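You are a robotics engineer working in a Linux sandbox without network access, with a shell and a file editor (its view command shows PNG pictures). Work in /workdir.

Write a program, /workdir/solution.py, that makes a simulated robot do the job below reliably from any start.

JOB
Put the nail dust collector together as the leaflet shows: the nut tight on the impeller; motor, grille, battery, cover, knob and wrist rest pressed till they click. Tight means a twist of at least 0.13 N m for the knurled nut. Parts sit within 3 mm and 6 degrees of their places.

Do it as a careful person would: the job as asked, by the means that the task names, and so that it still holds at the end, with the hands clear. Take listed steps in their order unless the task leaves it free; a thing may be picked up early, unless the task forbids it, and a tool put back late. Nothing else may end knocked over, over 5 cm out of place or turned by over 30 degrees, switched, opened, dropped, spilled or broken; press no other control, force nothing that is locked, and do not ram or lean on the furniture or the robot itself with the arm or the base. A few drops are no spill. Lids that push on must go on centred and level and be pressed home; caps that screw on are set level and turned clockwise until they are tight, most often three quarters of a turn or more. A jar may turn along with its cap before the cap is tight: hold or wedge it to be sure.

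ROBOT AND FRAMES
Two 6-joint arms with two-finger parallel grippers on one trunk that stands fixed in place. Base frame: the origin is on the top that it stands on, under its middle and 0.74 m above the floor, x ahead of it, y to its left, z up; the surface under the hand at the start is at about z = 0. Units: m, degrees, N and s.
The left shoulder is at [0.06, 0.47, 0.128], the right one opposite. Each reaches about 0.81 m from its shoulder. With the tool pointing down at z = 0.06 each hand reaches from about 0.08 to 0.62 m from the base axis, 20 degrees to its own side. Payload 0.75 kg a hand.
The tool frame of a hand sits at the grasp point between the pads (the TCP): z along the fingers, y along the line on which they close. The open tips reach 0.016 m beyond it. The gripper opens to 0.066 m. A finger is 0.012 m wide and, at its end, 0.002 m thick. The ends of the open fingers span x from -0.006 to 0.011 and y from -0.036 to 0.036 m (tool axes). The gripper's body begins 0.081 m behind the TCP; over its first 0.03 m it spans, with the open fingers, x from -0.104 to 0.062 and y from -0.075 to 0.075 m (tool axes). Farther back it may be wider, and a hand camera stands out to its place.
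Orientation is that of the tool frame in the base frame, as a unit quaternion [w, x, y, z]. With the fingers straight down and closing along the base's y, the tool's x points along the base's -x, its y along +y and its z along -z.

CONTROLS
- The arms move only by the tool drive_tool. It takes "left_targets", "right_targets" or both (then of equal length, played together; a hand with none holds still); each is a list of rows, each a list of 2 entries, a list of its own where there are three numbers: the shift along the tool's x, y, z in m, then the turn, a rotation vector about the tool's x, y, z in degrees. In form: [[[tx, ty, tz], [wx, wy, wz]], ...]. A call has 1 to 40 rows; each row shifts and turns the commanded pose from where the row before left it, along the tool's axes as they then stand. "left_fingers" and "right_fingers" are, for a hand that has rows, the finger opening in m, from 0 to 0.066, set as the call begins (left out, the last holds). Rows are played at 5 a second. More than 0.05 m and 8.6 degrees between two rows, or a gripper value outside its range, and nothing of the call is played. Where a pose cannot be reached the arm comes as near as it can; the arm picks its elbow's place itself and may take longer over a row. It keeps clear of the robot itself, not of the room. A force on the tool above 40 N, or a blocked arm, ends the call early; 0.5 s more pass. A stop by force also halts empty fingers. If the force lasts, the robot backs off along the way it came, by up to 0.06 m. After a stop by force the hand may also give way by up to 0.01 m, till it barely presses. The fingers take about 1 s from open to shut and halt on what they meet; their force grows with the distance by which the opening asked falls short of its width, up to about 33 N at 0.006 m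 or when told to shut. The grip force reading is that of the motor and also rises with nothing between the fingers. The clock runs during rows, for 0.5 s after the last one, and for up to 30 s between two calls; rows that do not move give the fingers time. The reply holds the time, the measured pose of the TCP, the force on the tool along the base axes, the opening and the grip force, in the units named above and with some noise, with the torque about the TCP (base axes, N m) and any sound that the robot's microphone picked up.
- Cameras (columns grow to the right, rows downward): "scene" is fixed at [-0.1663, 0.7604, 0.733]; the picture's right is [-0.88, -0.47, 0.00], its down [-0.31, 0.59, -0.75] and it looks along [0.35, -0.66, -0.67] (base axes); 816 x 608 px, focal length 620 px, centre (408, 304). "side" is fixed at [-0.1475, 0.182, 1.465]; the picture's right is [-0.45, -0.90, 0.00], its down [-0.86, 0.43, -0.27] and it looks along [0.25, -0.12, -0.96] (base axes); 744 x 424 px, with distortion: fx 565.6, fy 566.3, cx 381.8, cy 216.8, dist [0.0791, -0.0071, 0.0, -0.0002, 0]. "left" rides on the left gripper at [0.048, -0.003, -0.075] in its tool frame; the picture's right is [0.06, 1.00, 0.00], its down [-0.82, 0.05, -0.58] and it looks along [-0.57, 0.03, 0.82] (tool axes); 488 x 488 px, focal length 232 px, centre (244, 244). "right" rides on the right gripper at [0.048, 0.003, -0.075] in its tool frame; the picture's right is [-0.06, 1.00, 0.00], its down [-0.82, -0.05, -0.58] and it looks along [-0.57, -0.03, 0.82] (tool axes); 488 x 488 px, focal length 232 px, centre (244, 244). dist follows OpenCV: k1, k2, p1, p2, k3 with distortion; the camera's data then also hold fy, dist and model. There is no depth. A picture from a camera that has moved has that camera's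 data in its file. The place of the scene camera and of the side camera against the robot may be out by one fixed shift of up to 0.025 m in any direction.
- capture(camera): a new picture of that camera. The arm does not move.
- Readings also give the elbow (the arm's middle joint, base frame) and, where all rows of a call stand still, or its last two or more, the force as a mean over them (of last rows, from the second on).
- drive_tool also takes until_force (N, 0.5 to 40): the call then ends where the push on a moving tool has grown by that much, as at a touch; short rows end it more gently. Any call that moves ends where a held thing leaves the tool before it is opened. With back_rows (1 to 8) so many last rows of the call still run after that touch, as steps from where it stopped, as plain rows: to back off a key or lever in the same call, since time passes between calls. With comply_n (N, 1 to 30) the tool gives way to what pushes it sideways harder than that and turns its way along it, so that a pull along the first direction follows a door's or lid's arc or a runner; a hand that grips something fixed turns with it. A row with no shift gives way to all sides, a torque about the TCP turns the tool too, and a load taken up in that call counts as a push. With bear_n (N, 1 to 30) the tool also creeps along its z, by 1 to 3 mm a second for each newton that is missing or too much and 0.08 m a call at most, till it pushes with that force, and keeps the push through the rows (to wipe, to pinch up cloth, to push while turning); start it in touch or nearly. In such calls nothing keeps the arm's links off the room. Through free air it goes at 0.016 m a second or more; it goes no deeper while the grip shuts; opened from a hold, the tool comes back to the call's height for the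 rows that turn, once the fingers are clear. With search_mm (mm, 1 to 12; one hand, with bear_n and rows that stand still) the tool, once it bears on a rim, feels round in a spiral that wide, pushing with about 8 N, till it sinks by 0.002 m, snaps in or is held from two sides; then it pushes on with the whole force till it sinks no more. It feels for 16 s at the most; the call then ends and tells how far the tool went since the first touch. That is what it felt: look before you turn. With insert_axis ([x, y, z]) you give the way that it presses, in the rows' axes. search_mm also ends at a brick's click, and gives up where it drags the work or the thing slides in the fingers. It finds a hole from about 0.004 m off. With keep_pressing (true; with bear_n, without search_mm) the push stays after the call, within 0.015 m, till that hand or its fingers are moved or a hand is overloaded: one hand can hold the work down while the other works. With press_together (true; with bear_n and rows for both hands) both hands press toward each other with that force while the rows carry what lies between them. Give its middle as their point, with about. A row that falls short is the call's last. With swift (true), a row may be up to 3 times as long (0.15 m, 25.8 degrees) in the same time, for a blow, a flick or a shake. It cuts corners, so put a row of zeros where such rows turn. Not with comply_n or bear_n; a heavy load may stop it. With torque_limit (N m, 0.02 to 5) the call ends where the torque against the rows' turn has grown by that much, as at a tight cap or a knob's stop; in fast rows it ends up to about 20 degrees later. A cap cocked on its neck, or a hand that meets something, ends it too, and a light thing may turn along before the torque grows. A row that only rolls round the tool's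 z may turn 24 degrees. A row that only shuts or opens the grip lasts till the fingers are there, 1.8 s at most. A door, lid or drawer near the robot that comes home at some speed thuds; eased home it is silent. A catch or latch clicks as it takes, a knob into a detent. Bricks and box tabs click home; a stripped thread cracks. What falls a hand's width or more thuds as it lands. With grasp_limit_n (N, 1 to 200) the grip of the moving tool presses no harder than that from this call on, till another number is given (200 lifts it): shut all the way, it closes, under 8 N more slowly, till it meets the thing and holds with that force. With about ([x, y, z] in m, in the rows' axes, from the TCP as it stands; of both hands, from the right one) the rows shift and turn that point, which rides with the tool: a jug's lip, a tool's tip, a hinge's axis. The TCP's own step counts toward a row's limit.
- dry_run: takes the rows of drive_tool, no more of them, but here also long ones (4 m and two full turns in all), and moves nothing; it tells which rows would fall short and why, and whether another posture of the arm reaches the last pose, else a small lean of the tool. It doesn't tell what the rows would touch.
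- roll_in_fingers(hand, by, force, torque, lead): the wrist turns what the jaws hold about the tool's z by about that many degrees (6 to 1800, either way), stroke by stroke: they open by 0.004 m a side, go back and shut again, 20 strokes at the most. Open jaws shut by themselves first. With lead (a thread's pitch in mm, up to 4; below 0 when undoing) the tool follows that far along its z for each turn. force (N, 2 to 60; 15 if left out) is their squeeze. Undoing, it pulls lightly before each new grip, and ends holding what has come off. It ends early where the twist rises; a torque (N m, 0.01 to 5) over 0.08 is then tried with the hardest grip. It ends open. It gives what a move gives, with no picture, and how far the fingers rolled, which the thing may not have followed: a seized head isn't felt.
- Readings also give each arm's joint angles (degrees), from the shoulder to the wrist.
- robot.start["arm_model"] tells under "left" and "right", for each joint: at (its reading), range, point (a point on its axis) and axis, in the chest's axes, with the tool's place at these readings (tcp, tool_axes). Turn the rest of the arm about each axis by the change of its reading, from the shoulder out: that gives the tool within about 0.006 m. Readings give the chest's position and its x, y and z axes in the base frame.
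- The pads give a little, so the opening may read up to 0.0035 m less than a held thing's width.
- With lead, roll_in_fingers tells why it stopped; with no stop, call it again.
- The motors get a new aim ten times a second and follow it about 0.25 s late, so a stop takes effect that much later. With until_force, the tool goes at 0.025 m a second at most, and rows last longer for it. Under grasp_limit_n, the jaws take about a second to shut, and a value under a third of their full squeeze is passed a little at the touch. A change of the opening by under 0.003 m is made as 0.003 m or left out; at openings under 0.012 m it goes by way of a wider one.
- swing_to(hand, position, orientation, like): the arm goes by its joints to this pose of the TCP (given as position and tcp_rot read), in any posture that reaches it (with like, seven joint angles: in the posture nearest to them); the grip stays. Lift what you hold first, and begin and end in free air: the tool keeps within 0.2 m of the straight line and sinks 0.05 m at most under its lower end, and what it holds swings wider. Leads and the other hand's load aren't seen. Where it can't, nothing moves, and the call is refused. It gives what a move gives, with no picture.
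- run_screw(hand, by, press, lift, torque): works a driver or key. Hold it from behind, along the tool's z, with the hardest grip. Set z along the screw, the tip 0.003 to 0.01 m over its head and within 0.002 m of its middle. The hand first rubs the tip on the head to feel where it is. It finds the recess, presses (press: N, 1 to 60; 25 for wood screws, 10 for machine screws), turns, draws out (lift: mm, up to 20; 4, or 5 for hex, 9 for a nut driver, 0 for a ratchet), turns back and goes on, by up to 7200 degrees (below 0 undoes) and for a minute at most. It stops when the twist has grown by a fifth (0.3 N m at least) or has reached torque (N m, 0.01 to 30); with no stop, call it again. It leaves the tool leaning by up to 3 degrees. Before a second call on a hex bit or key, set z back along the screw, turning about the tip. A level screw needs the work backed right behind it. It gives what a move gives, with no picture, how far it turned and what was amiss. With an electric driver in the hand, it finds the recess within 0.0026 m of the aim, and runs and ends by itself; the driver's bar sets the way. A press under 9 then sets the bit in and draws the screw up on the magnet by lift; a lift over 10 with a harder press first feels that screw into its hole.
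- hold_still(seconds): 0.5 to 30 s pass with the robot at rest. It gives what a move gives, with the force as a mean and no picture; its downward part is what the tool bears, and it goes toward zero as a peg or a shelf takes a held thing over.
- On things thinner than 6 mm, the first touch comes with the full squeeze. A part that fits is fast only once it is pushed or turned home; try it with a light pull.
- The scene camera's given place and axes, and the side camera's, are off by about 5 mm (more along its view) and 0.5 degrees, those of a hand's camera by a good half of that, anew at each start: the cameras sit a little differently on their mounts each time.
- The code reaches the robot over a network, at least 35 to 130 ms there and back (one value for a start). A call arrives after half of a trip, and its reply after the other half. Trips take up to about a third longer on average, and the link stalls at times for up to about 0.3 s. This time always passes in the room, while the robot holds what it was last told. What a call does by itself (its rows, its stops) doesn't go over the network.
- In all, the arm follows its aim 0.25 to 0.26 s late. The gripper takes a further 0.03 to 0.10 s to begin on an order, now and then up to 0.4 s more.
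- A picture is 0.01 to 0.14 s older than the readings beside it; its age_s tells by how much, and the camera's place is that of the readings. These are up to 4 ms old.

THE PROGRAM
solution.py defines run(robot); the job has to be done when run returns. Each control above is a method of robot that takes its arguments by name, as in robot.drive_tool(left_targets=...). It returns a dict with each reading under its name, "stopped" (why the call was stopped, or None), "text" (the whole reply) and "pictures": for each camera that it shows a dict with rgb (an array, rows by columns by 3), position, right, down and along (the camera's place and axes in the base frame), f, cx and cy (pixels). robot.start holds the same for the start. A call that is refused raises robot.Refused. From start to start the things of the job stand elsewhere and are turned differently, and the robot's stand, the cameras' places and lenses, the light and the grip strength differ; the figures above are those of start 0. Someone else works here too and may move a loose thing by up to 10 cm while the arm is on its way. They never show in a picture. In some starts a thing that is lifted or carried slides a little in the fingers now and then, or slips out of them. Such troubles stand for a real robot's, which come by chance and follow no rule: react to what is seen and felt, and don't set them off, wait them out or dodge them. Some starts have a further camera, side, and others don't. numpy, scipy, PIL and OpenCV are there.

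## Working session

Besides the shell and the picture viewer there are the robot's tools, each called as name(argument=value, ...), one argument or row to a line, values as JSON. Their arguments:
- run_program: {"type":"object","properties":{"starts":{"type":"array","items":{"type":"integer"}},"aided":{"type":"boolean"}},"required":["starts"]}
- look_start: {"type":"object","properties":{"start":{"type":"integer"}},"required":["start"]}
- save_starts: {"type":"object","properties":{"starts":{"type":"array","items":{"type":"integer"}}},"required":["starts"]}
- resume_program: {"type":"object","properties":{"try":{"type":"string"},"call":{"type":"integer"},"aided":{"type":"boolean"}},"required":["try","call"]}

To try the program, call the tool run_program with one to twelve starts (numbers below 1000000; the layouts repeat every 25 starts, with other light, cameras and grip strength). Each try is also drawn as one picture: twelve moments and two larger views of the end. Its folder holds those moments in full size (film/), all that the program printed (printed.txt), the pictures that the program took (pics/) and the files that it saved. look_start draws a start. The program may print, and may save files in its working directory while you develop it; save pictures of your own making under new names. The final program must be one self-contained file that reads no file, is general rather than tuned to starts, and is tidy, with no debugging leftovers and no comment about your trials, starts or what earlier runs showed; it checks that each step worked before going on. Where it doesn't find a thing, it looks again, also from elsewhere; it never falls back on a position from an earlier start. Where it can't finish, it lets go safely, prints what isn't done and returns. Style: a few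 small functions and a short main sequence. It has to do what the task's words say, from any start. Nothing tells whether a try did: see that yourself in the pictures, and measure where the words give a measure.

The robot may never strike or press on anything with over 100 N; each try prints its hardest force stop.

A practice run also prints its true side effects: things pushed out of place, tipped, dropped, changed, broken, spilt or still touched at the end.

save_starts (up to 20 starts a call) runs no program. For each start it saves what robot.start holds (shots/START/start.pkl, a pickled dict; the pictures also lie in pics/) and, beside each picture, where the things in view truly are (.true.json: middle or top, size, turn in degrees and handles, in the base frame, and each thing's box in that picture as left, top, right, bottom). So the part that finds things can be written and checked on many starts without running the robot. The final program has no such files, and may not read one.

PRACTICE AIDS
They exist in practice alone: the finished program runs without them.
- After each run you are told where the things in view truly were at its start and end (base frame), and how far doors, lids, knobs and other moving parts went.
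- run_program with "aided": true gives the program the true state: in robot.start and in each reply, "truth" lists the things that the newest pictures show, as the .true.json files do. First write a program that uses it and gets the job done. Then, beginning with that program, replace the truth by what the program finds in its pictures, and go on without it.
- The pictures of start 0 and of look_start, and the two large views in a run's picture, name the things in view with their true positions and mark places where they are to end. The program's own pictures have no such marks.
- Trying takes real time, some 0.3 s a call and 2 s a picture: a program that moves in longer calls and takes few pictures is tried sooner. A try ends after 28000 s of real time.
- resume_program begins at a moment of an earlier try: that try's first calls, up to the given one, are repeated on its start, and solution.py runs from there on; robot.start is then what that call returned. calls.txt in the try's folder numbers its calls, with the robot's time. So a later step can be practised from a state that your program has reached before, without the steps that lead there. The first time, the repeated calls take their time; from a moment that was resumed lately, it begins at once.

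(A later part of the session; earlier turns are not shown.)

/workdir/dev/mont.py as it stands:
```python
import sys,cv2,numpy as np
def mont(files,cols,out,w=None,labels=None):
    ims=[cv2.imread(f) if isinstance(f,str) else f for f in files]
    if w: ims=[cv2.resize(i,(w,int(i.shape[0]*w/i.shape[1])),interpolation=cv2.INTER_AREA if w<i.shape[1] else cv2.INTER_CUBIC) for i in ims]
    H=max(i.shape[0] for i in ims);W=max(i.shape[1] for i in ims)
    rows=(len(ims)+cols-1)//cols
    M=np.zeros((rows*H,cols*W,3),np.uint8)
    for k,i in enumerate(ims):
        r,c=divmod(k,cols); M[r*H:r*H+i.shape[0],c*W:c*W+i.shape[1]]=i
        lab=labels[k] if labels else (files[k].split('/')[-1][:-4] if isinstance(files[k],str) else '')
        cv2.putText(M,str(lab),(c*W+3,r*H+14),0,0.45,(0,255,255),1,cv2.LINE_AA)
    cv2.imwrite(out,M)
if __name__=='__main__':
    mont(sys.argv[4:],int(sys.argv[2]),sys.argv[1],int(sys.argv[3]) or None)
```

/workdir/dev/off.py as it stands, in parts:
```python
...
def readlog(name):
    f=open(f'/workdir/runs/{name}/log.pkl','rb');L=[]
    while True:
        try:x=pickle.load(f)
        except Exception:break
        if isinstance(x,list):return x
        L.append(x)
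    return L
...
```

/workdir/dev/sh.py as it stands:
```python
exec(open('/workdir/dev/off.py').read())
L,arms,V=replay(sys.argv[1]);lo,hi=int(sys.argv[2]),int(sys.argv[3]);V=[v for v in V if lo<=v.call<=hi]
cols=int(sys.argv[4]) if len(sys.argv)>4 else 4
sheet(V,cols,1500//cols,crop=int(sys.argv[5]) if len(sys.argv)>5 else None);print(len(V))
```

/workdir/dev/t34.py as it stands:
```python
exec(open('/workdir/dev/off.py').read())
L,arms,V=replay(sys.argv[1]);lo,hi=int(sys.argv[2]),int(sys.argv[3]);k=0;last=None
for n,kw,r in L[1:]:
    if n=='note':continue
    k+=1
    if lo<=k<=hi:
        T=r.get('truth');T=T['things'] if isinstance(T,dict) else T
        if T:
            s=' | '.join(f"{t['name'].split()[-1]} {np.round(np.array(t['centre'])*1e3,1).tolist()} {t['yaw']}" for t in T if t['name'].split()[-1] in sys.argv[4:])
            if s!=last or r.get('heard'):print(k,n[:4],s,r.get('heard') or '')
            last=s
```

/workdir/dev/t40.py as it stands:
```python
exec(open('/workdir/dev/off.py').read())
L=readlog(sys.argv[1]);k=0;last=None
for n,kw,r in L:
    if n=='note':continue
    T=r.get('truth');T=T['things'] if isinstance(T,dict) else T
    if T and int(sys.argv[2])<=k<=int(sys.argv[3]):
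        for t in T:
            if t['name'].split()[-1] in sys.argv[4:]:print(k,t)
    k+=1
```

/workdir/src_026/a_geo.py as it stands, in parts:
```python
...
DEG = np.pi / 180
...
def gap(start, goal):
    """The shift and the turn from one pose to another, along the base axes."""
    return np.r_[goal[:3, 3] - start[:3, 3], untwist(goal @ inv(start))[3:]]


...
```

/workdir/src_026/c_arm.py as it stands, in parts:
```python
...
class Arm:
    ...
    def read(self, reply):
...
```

View /workdir/runs/027_start26/film.png

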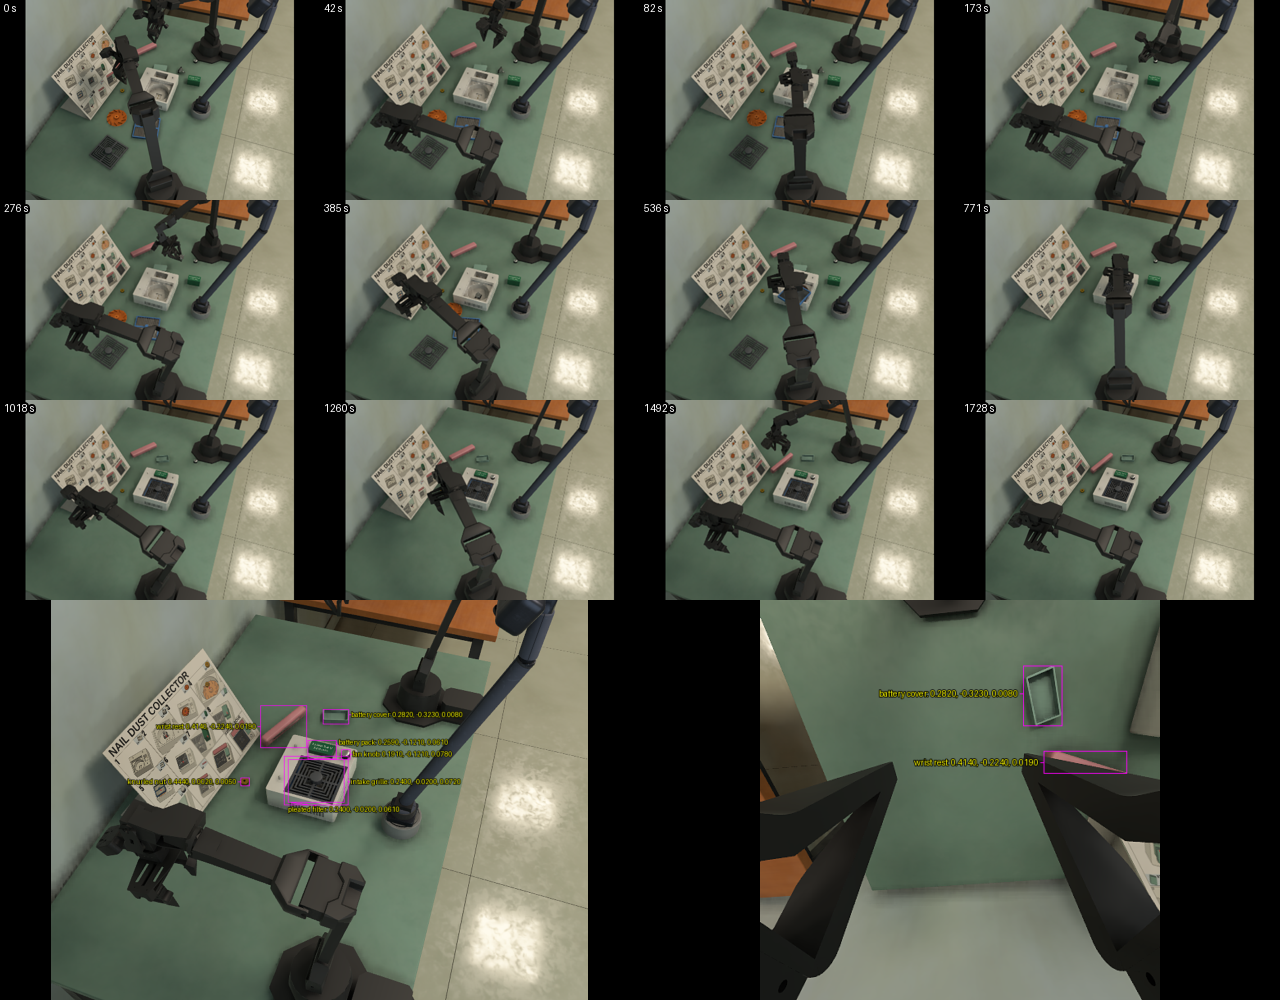

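```bash
cd /workdir && cat > dev/t88.py <<'E'
exec(open('/workdir/dev/off.py').read())
for run in sys.argv[1:]:
    L=readlog(run);out=[];n_=0;k=0
    for n,kw,r in L[1:]:
        if n=='note':
            if kw['tag']=='pick':n_=0;nm=kw['name']
            if kw['tag']=='load':
                n_+=1;g=gap(kw['prior'],kw['grip'])
                if n_ in(2,3) and (norm(g[:3])>1.2 or norm(g[3:])>2.5*DEG):out.append(f"{kw['name']}#{n_} {g[:3].round(1)} {norm(g[3:])/DEG:.0f}°")
        else:
            k+=1
            if 'left the tool' in (r.get('stopped') or ''):out.append('LOST '+nm)
    print(run,' | '.join(out))
E
python dev/t88.py $(ls runs | grep '^02[12346]')
```

```text
Traceback (most recent call last):
  File "/workdir/dev/t88.py", line 3, in <module>
    L=readlog(run);out=[];n_=0;k=0
  File "<string>", line 14, in readlog
FileNotFoundError: [Errno 2] No such file or directory: '/workdir/runs/021_start1/log.pkl'
```

```bash
cd /workdir && python dev/t88.py $(ls runs/02[12346]*/log.pkl | cut -d/ -f2)
```

```text
021_start11 
021_start3 
021_start4 rest#3 [-1.2  0.2  1. ] 0°
021_start5 motor#3 [0.1 0.3 0.2] 4°
021_start7 
021_start9 
022_start11 motor#3 [ 0.6 -0.2 -0.1] 3° | filter#3 [-0.1  0.1 -2.4] 2° | grille#2 [-0.1  0.1  7.2] 0° | LOST grille | battery#3 [ 1.2  0.  -0.4] 1° | knob#3 [0.1 0.  2.2] 0°
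022_start3 motor#3 [-0.4 -0.   1.2] 1°
022_start4 motor#3 [0.1 0.2 0.2] 3° | rest#3 [-1.4  0.1  0.2] 0°
022_start5 motor#2 [ 2.1  0.1 -1.9] 9° | rest#2 [-1.1  0.2  1. ] 0° | rest#3 [-1.3 -0.1 -0.1] 1°
022_start7 motor#3 [-0.1 -0.  -0.1] 4° | motor#2 [-0.6 -0.2  2. ] 1° | motor#3 [ 0.3 -0.1 -1.6] 1° | knob#3 [ 0.4  0.2 -1.7] 3° | rest#3 [-1.4  0.1  0.9] 0°
022_start9 rest#3 [-1.2 -0.   0.1] 1°
023_start1 motor#2 [ 0.2  0.  -1.3] 0° | motor#3 [-0.3  0.   1.6] 0° | filter#3 [ 0.1  0.2 -1.6] 3° | LOST grille | knob#2 [ 0.9 -0.3 -0.9] 0° | rest#3 [-1.9  0.  -0. ] 1°
023_start13 motor#2 [ 0.6 -0.4 -1. ] 1° | motor#3 [-1.  -0.1  2. ] 0° | motor#2 [-0.6 -0.2  2. ] 1° | motor#3 [ 1.   0.9 -0.3] 0°
023_start14 
023_start2 motor#2 [ 1.2 -0.1 -0.7] 3° | motor#3 [-0.4  0.1  1.3] 0° | motor#2 [-0.3  0.   1.4] 1° | grille#2 [-0.2  0.1  4.1] 0° | battery#2 [ 2.5 -0.2  1.3] 3° | rest#3 [-1.8 -0.  -0. ] 1°
023_start3 motor#3 [-0.7 -0.3  1.4] 0°
023_start6 
023_start7 motor#3 [-0.1 -0.1 -0.7] 5°
023_start8 
024_start10 LOST motor | motor#2 [-0.7 -0.1  1. ] 1° | LOST rest
024_start12 
024_start15 rest#2 [-6.  -0.1  0.3] 13°
024_start16 
024_start17 
024_start18 motor#2 [-0.5 -0.   1.5] 0° | motor#3 [0.5 0.1 1.8] 2° | filter#2 [-0.3 -0.3  5.5] 3° | battery#3 [ 1.1  0.3 -1. ] 1°
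024_start19 knob#3 [ 0.4  0.1 -1.3] 3° | rest#3 [-1.7  0.1  0. ] 1°
024_start20 nut#2 [ 0.5  0.  -1.3] 0° | nut#3 [ 1.2  0.  -1.6] 1° | filter#2 [-0.1 -0.3  1.4] 1° | battery#2 [ 1.2 -0.  -0.4] 1° | battery#3 [-0.9 -0.1  0.9] 1°
026_start17 rest#3 [-1.3 -0.   0.1] 1°
026_start21 
026_start22 motor#3 [-0.9  0.   1.4] 1° | rest#2 [-1.3  0.1  0.4] 0°
026_start23 motor#3 [-0.9  0.1  1.1] 0°
026_start24 LOST grille | cover#3 [ 0.4 -0.1  1.7] 1° | knob#3 [ 0.2  0.1 -1.1] 4° | rest#3 [-1.2  0.1  0.2] 0°
026_start6 
026_start7 rest#3 [-1.4  0.   0.1] 0°
026_start8 rest#3 [-1.3  0.   0.3] 0°
```

```bash
cd /workdir && python dev/t40.py 027_start34 255 300 filter housing | awk '{k=$1;$1=""; if($0!=last[$4]) print k $0; last[$4]=$0}' | cut -c1-200| tail -8; python dev/calls.py 027_start34 256 310 | cut -c1-170 | grep -v "^[0-9]* [lr] " | head -30; python dev/sh.py 027_start34 284 300
```

```text
255 {'name': 'pleated filter', 'centre': [0.111, 0.173, 0.115], 'size': [0.125, 0.125, 0.026], 'yaw': -168.0, 'tilt': 1, 'foot_top_z': [0.1, 0.129]}
255 {'name': 'dust collector housing', 'centre': [0.313, 0.036, 0.041], 'size': [0.21, 0.19, 0.081], 'yaw': -94.0, 'tilt': 0, 'foot_top_z': [0.0, 0.081]}
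257 {'name': 'pleated filter', 'centre': [0.258, 0.075, 0.124], 'size': [0.125, 0.125, 0.026], 'yaw': -107.0, 'tilt': 1, 'foot_top_z': [0.11, 0.138]}
258 {'name': 'pleated filter', 'centre': [0.258, 0.074, 0.083], 'size': [0.125, 0.125, 0.026], 'yaw': -106.0, 'tilt': 0, 'foot_top_z': [0.07, 0.096]}
    load filter m0.80 [ 0.  -0.1 -0.1] [ 0.1 -0.2  0.1]
    housing  m0.36 [298.3  30.3   3. ] [-3.6  1.4  3. ] [-0.   0.2  0.1] 228
    housing  m0.36 [293.8  36.3   8.3] [-8.1  7.4  8.3] [-0.3  0.2 -0.1] 228
    housing  m0.31 [299.9  27.7   3. ] [-2.  -1.2  3. ] [ 0.1 -0.1 -0. ] 217
    housing  m0.32 [299.9  27.9   3.3] [-2.1 -1.   3.3] [ 0.2 -0.2  0. ] 217
    housing  m0.34 [300.9  27.    0.5] [-1.  -1.9  0.5] [-0.3 -0.3 -0.1] 229
    housing  m0.35 [299.   41.    4.5] [-3.  12.1  4.5] [ 0.3 -0.1  0.1] 229
    housing  m0.28 [298.9  33.3   6. ] [-3.   4.4  6. ] [ 0.3 -0.2  0.3] 208
    housing  m0.32 [299.2  42.3   6.5] [-2.7 13.4  6.5] [-0.1  0.1  0.1] 208
    measure filter m0.88 [256.1  73.6  69.6] [-0.1  0.7 -0.6] [-0.2  0.2  0.2] 
    measure filter m0.90 [256.2  73.   70.2] [ 0.1 -0.7  0.6] [ 0.2 -0.2 -0.2] 
    measure filter m0.87 [256.6  74.5  69.7] [ 0.5  1.5 -0.5] [-0.2 -0.1  0. ] 
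    measure filter m0.81 [256.2  74.8  69.7] [-0.5  0.3 -0. ] [0.1 0.2 0.2] 
7
```

View /workdir/dev/m.png

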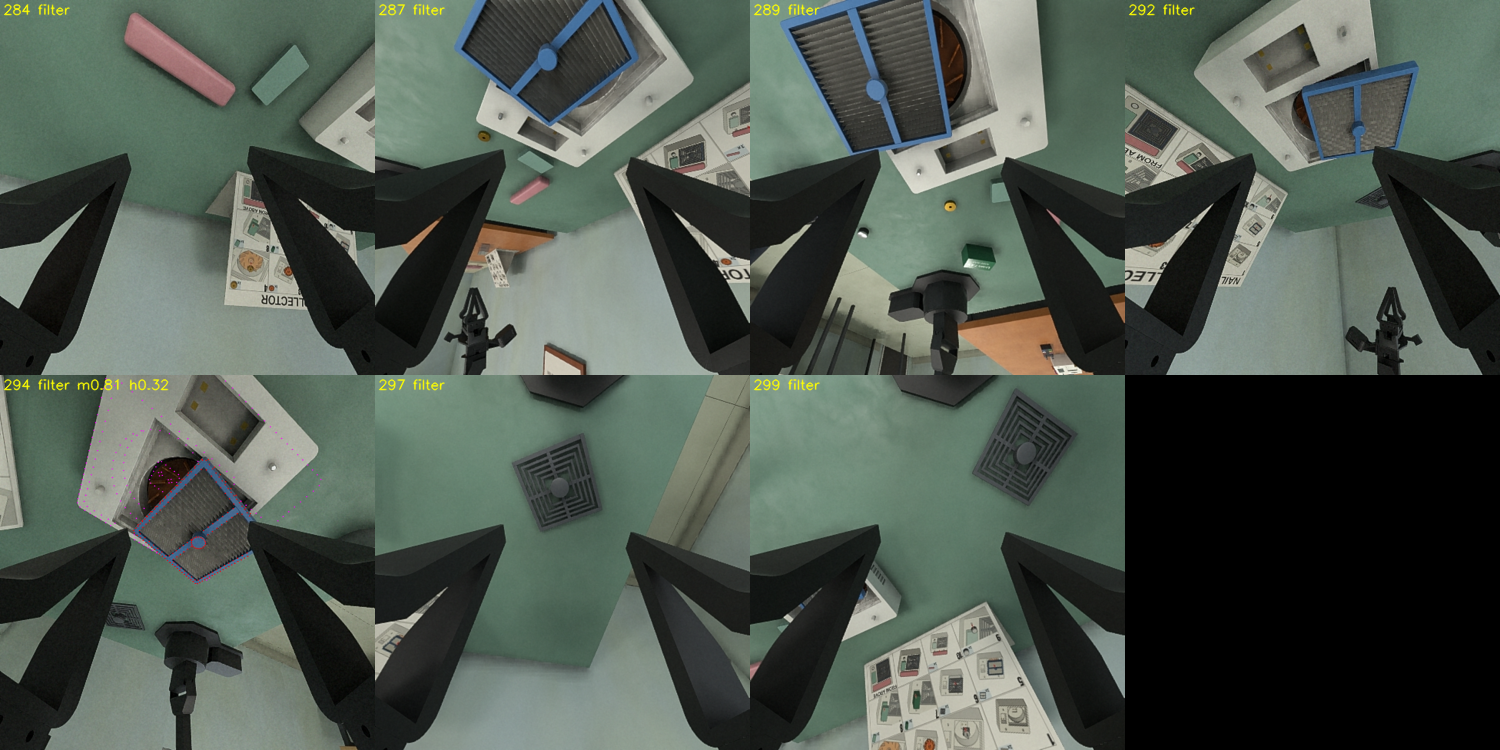

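```bash
cd /workdir && cat dev/t85.py; cat dev/t72.py; python dev/sh.py 027_start38 58 90
```

```text
exec(open('/workdir/dev/t9.py').read().split("if __name__")[0])
rng=np.random.default_rng(int(sys.argv[1]))
O='motor impeller nut filter grille battery cover knob rest'.split()
def plan(b,t):
    s=''
    for k in range(3):
        try:p,fin=Planner(b,t).next_leg()
        except GiveUp:return s+'NONE'
        s+=desc(p,t.place)
        if fin:break
        s+='>';t.place=level(p.goal) if p.goal[2,2]>.5 else p.goal
    return s
if sys.argv[1]=='0':
    b=mkbench(10)
    for n in O[:-1]:b.fitted[n]=b.things[n].seat
    t=b.things['rest'];t.place=at(509,-152,0,-91);print(plan(b,t))
for i in range(int(sys.argv[2])):
    n=rng.integers(25);b=mkbench(n);k=rng.integers(9);t=b.things[O[k]]
    for m in O[:k]:b.fitted[m]=b.things[m].seat
    while True:
        P=at(*(b.housing.place[:2,3]+rng.uniform(-200,200,2)),0,rng.uniform(0,360))@t.lies[0].poses[0]
        g=b.room(apply(P,t.shape.edges[:,:3]),t.name).min()
        if g>0 and b.room(P[None,:3,3]+5*Z,t.name).min()>5:break
    t.place=P;t0=time.time();s=plan(b,t)
    print(n,t.name,(P[:2,3]-b.housing.place[:2,3]).round(),round(heading(P[:,0])),'gap %.0f'%g,s,'%.0fs'%(time.time()-t0),flush=True)
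exec(open('/workdir/dev/off.py').read())
for run in sys.argv[1:]:
    L,arms,V=replay(run);r=Stub();r.start=L[0][2];b=Bench(r);b.arms=list(arms.values())
    M=pickle.load(open(f'/workdir/runs/{run}/marks.pkl','rb'))[1][0]
    for a,d in zip(b.arms,M['arms']):a.hue=d['hue']
    b.housing.place=M['places']['housing'];vs=[v for v in V if v.call<=M['call']];t0=time.process_time()
    for t in b.things.values():
        if t.name!='housing':t.place=None
    s=run
    for nm in BY_SIZE:
        t=b.things[nm];f=locate(vs,t,((500,0),(250,400)) if nm=='leaflet' else TABLE,b.obstacles());t.place=f.place if f.sure>.06 else None
        o=M['places'][nm];s+=f' {nm[:3]} {f.match:.2f}/{f.sure:.2f}'+('' if o is not None and t.place is not None and norm((o-t.place)[:3,3])<4 else f' DIFF {None if o is None or t.place is None else (o-t.place)[:3,3].round()}')
    print(s,round(time.process_time()-t0))
13
```

View /workdir/dev/m.png

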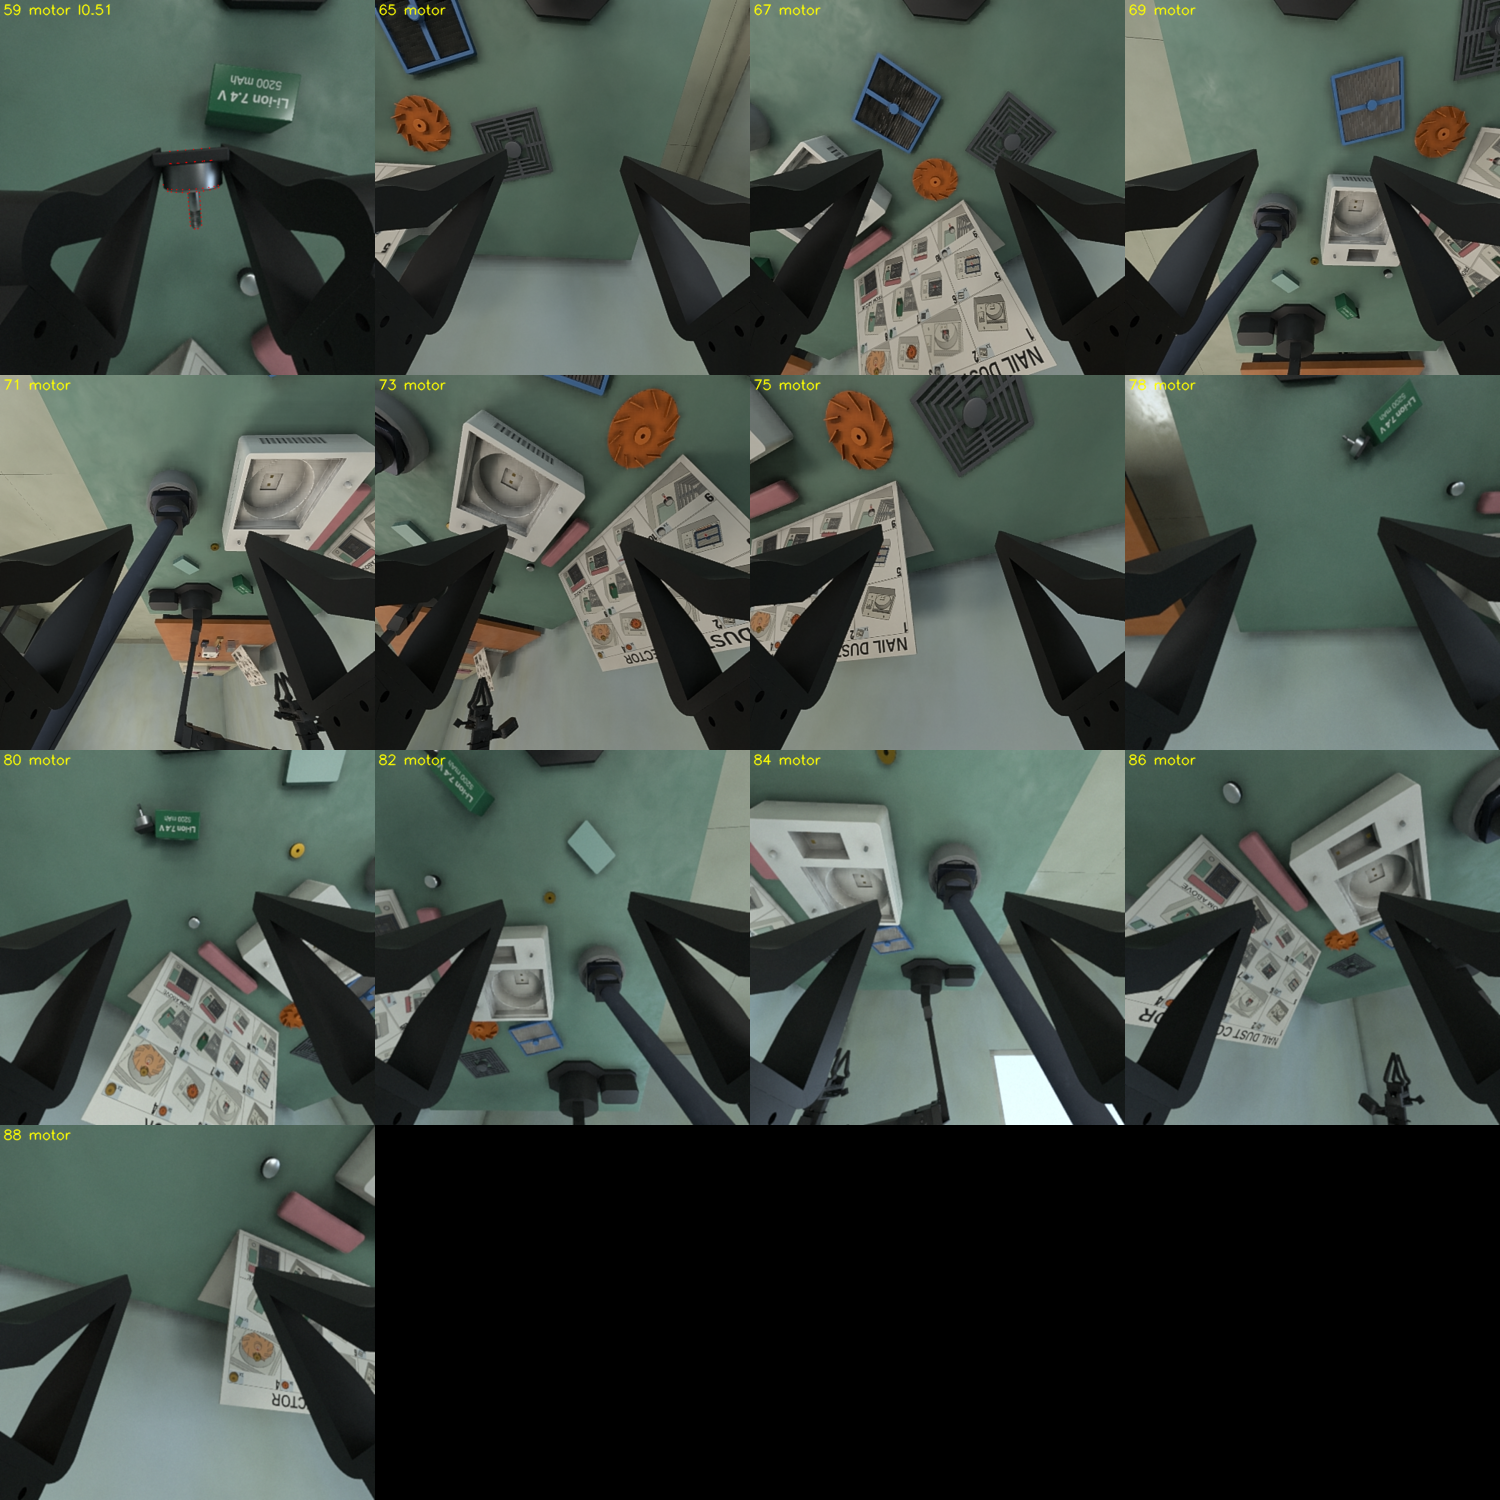

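```bash
cd /workdir && python dev/t34.py 027_start26 545 700 rest cover | cut -c1-150 | head -30; python dev/calls.py 027_start26 575 600 | cut -c1-200; python dev/sh.py 027_start26 575 604
```

```text
545 driv cover [311.0, -307.0, 8.0] 116.0 | rest [445.0, -343.0, 116.0] 53.0 
547 driv cover [311.0, -307.0, 8.0] 116.0 | rest [446.0, -318.0, 119.0] 56.0 
548 driv cover [311.0, -307.0, 8.0] 116.0 | rest [448.0, -315.0, 13.0] 56.0 thud
578 driv cover [311.0, -307.0, 8.0] 116.0 | rest [363.0, -355.0, 13.0] 56.0 
590 driv cover [311.0, -307.0, 8.0] 116.0 | rest [364.0, -355.0, 13.0] 56.0 
592 driv cover [311.0, -307.0, 8.0] 116.0 | rest [365.0, -360.0, 13.0] 57.0 
629 driv cover [311.0, -307.0, 8.0] 116.0 | rest [364.0, -360.0, 13.0] 57.0 
631 driv cover [311.0, -307.0, 8.0] 116.0 | rest [361.0, -362.0, 117.0] 57.0 
633 driv cover [282.0, -323.0, 8.0] 107.0 | rest [414.0, -224.0, 19.0] 69.0 thud
576 r 12 14.8s tips [ 451.8 -311.    96.7] z [-0.1  0.3] q5 -34 F [-0.3, 0.1, 2.2] T -0.04 o 66.0 0.2 right_fingers=0.066 grasp_limit_n=200  
    measure rest m0.95 [ 442.9 -317.1   -2.3] [-4.8 -3.4 -1.4] [-0.1  0.1  0.7] 
578 r 11 3.0s tips [ 444.3 -313.7   34.1] z [0.2 0. ] q5 -34 F [0.9, 0.7, 2.5] T -0.07 o 47.9 0.0 right_fingers=0.048 grasp_limit_n=200  
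    measure rest m0.00 [ 441.  -315.9   -0.9] [-1.8  1.2  1.4] [ 0.1 -0.1 -0.6] 
580 r 12 3.3s tips [ 442.8 -313.9  124.5] z [-0.5 -0.4] q5 -34 F [0.9, 0.7, -3.1] T 0.0 o 47.9 0.1  
581 r 31 7.1s tips [ 442.9 -317.4   96.7] z [0.6 0.3] q5 145 F [1.2, -0.3, 1.2] T 0.05 o 66.0 0.0 right_fingers=0.066 grasp_limit_n=200  
    measure rest m0.00 [ 436.9 -313.1   -0.7] [-6.   4.   1.6] [ 0.1 -0.1 -0.4] 
583 r 31 7.6s tips [ 358.8 -354.5   95.5] z [1. 1.] q5 -35 F [4.5, 2.0, -0.5] T -0.05 o 66.0 0.0 right_fingers=0.066 grasp_limit_n=200  
    measure rest m0.95 [ 360.2 -356.7   -2.7] [ 1.1  0.3 -0.5] [-0.7  0.7  0.5] 
585 r 11 3.1s tips [ 361.5 -353.3   32.6] z [-0.1 -0.1] q5 -35 F [0.3, -0.7, 1.8] T -0.01 o 47.9 0.1 right_fingers=0.048 grasp_limit_n=200  
    measure rest m0.97 [ 359.7 -356.9   -1.3] [-0.5 -0.3  1.4] [ 0.  -0.1 -0. ] 
587 r 8 2.5s tips [ 360.3 -354.7   32.5] z [-0.3 -0.5] q5 -34 F [-1.6, -1.0, 0.0] T 0.05 o 47.9 0.1  
588 r 9 2.5s tips [ 361.7 -353.9    4.8] z [-0.1  0.2] q5 -35 F [0.4, 0.5, 3.0] T -0.07 o 47.9 0.0  
    measure rest m0.90 [ 359.2 -357.5   -1.3] [-0.5 -0.5  0. ] [-0.   0.1  0. ] 
    pick {'name': 'rest', 'err': array([-0.63, -0.89, -0.13, -0.  , -0.  ,  0.01])}
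590 r 6 2.4s tips [ 361.6 -354.1    4.6] z [-0.1  0.2] q5 -35 F [-0.6, 0.6, 4.2] T -0.03 o 37.0 33.1 right_fingers=0.0 grasp_limit_n=200  
    load rest m0.95 [ 0.2 -0.1 -0.2] [-0.1 -0.1  0. ]
592 r 13 2.7s tips [ 359.3 -356.6   59. ] z [-0.5 -0.4] q5 -35 F [2.1, 0.3, 1.4] T -0.02 o 0.0 25.3  stopped in row 6 (right hand): the held thing left the tool; the commanded pose is now the measured
593 r 3 1.4s tips [ 359.2 -356.6   58.9] z [-0.5 -0.4] q5 -35 F [0.6, 1.1, 0.7] T 0.02 o 11.9 0.0 right_fingers=0.012 grasp_limit_n=200  
594 r 10 2.7s tips [ 355.  -361.1  128.2] z [-0.9 -0.7] q5 -35 F [0.5, 0.9, -3.9] T -0.08 o 11.9 0.0  
595 r 13 3.3s tips [ 316.5 -473.3  274.3] z [-9.9  0.1] q5 0 F [-0.2, 0.2, -2.9] T 0.04 o 11.9 0.1  
596 l 7 2.2s tips [302.3 508.8 276.2] z [-9.  -1.5] q5 3 F [3.4, 0.5, 2.1] T -0.11 o 66.0 0.0 left_fingers=0.066 grasp_limit_n=200  
598 l 12 3.3s tips [252.3 327.  275.6] z [-8.   6.2] q5 4 F [4.0, -2.2, 3.8] T -0.03 o 66.0 0.1 left_fingers=0.066 grasp_limit_n=200  
600 l 12 3.3s tips [ 98.9 225.1 274. ] z [-1.3  9.5] q5 4 F [0.2, -0.8, 0.5] T 0.06 o 66.0 0.0 left_fingers=0.066 grasp_limit_n=200  
12
```

View /workdir/dev/m.png

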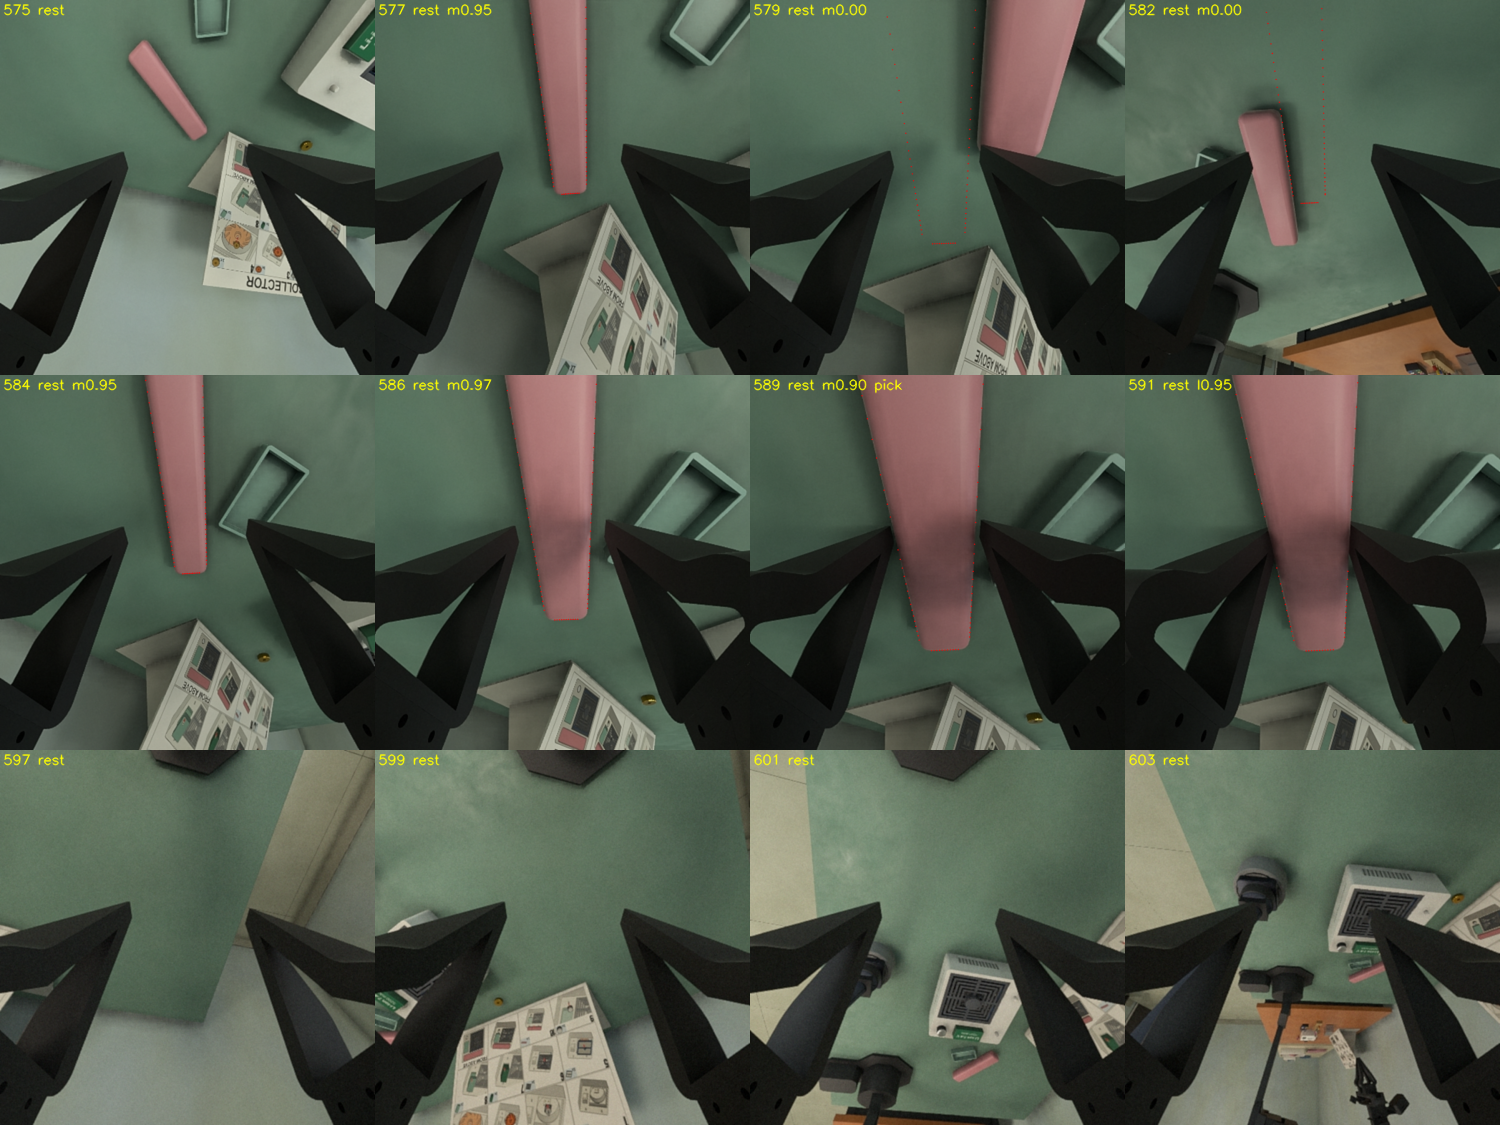

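```bash
cd /workdir && python dev/t40.py 027_start26 640 660 rest | tail -1; python dev/sh.py 027_start26 650 690
```

```text
660 {'name': 'wrist rest', 'centre': [0.414, -0.224, 0.019], 'size': [0.18, 0.038, 0.026], 'yaw': 69.0, 'tilt': 76, 'foot_top_z': [-0.003, 0.04]}
18
```

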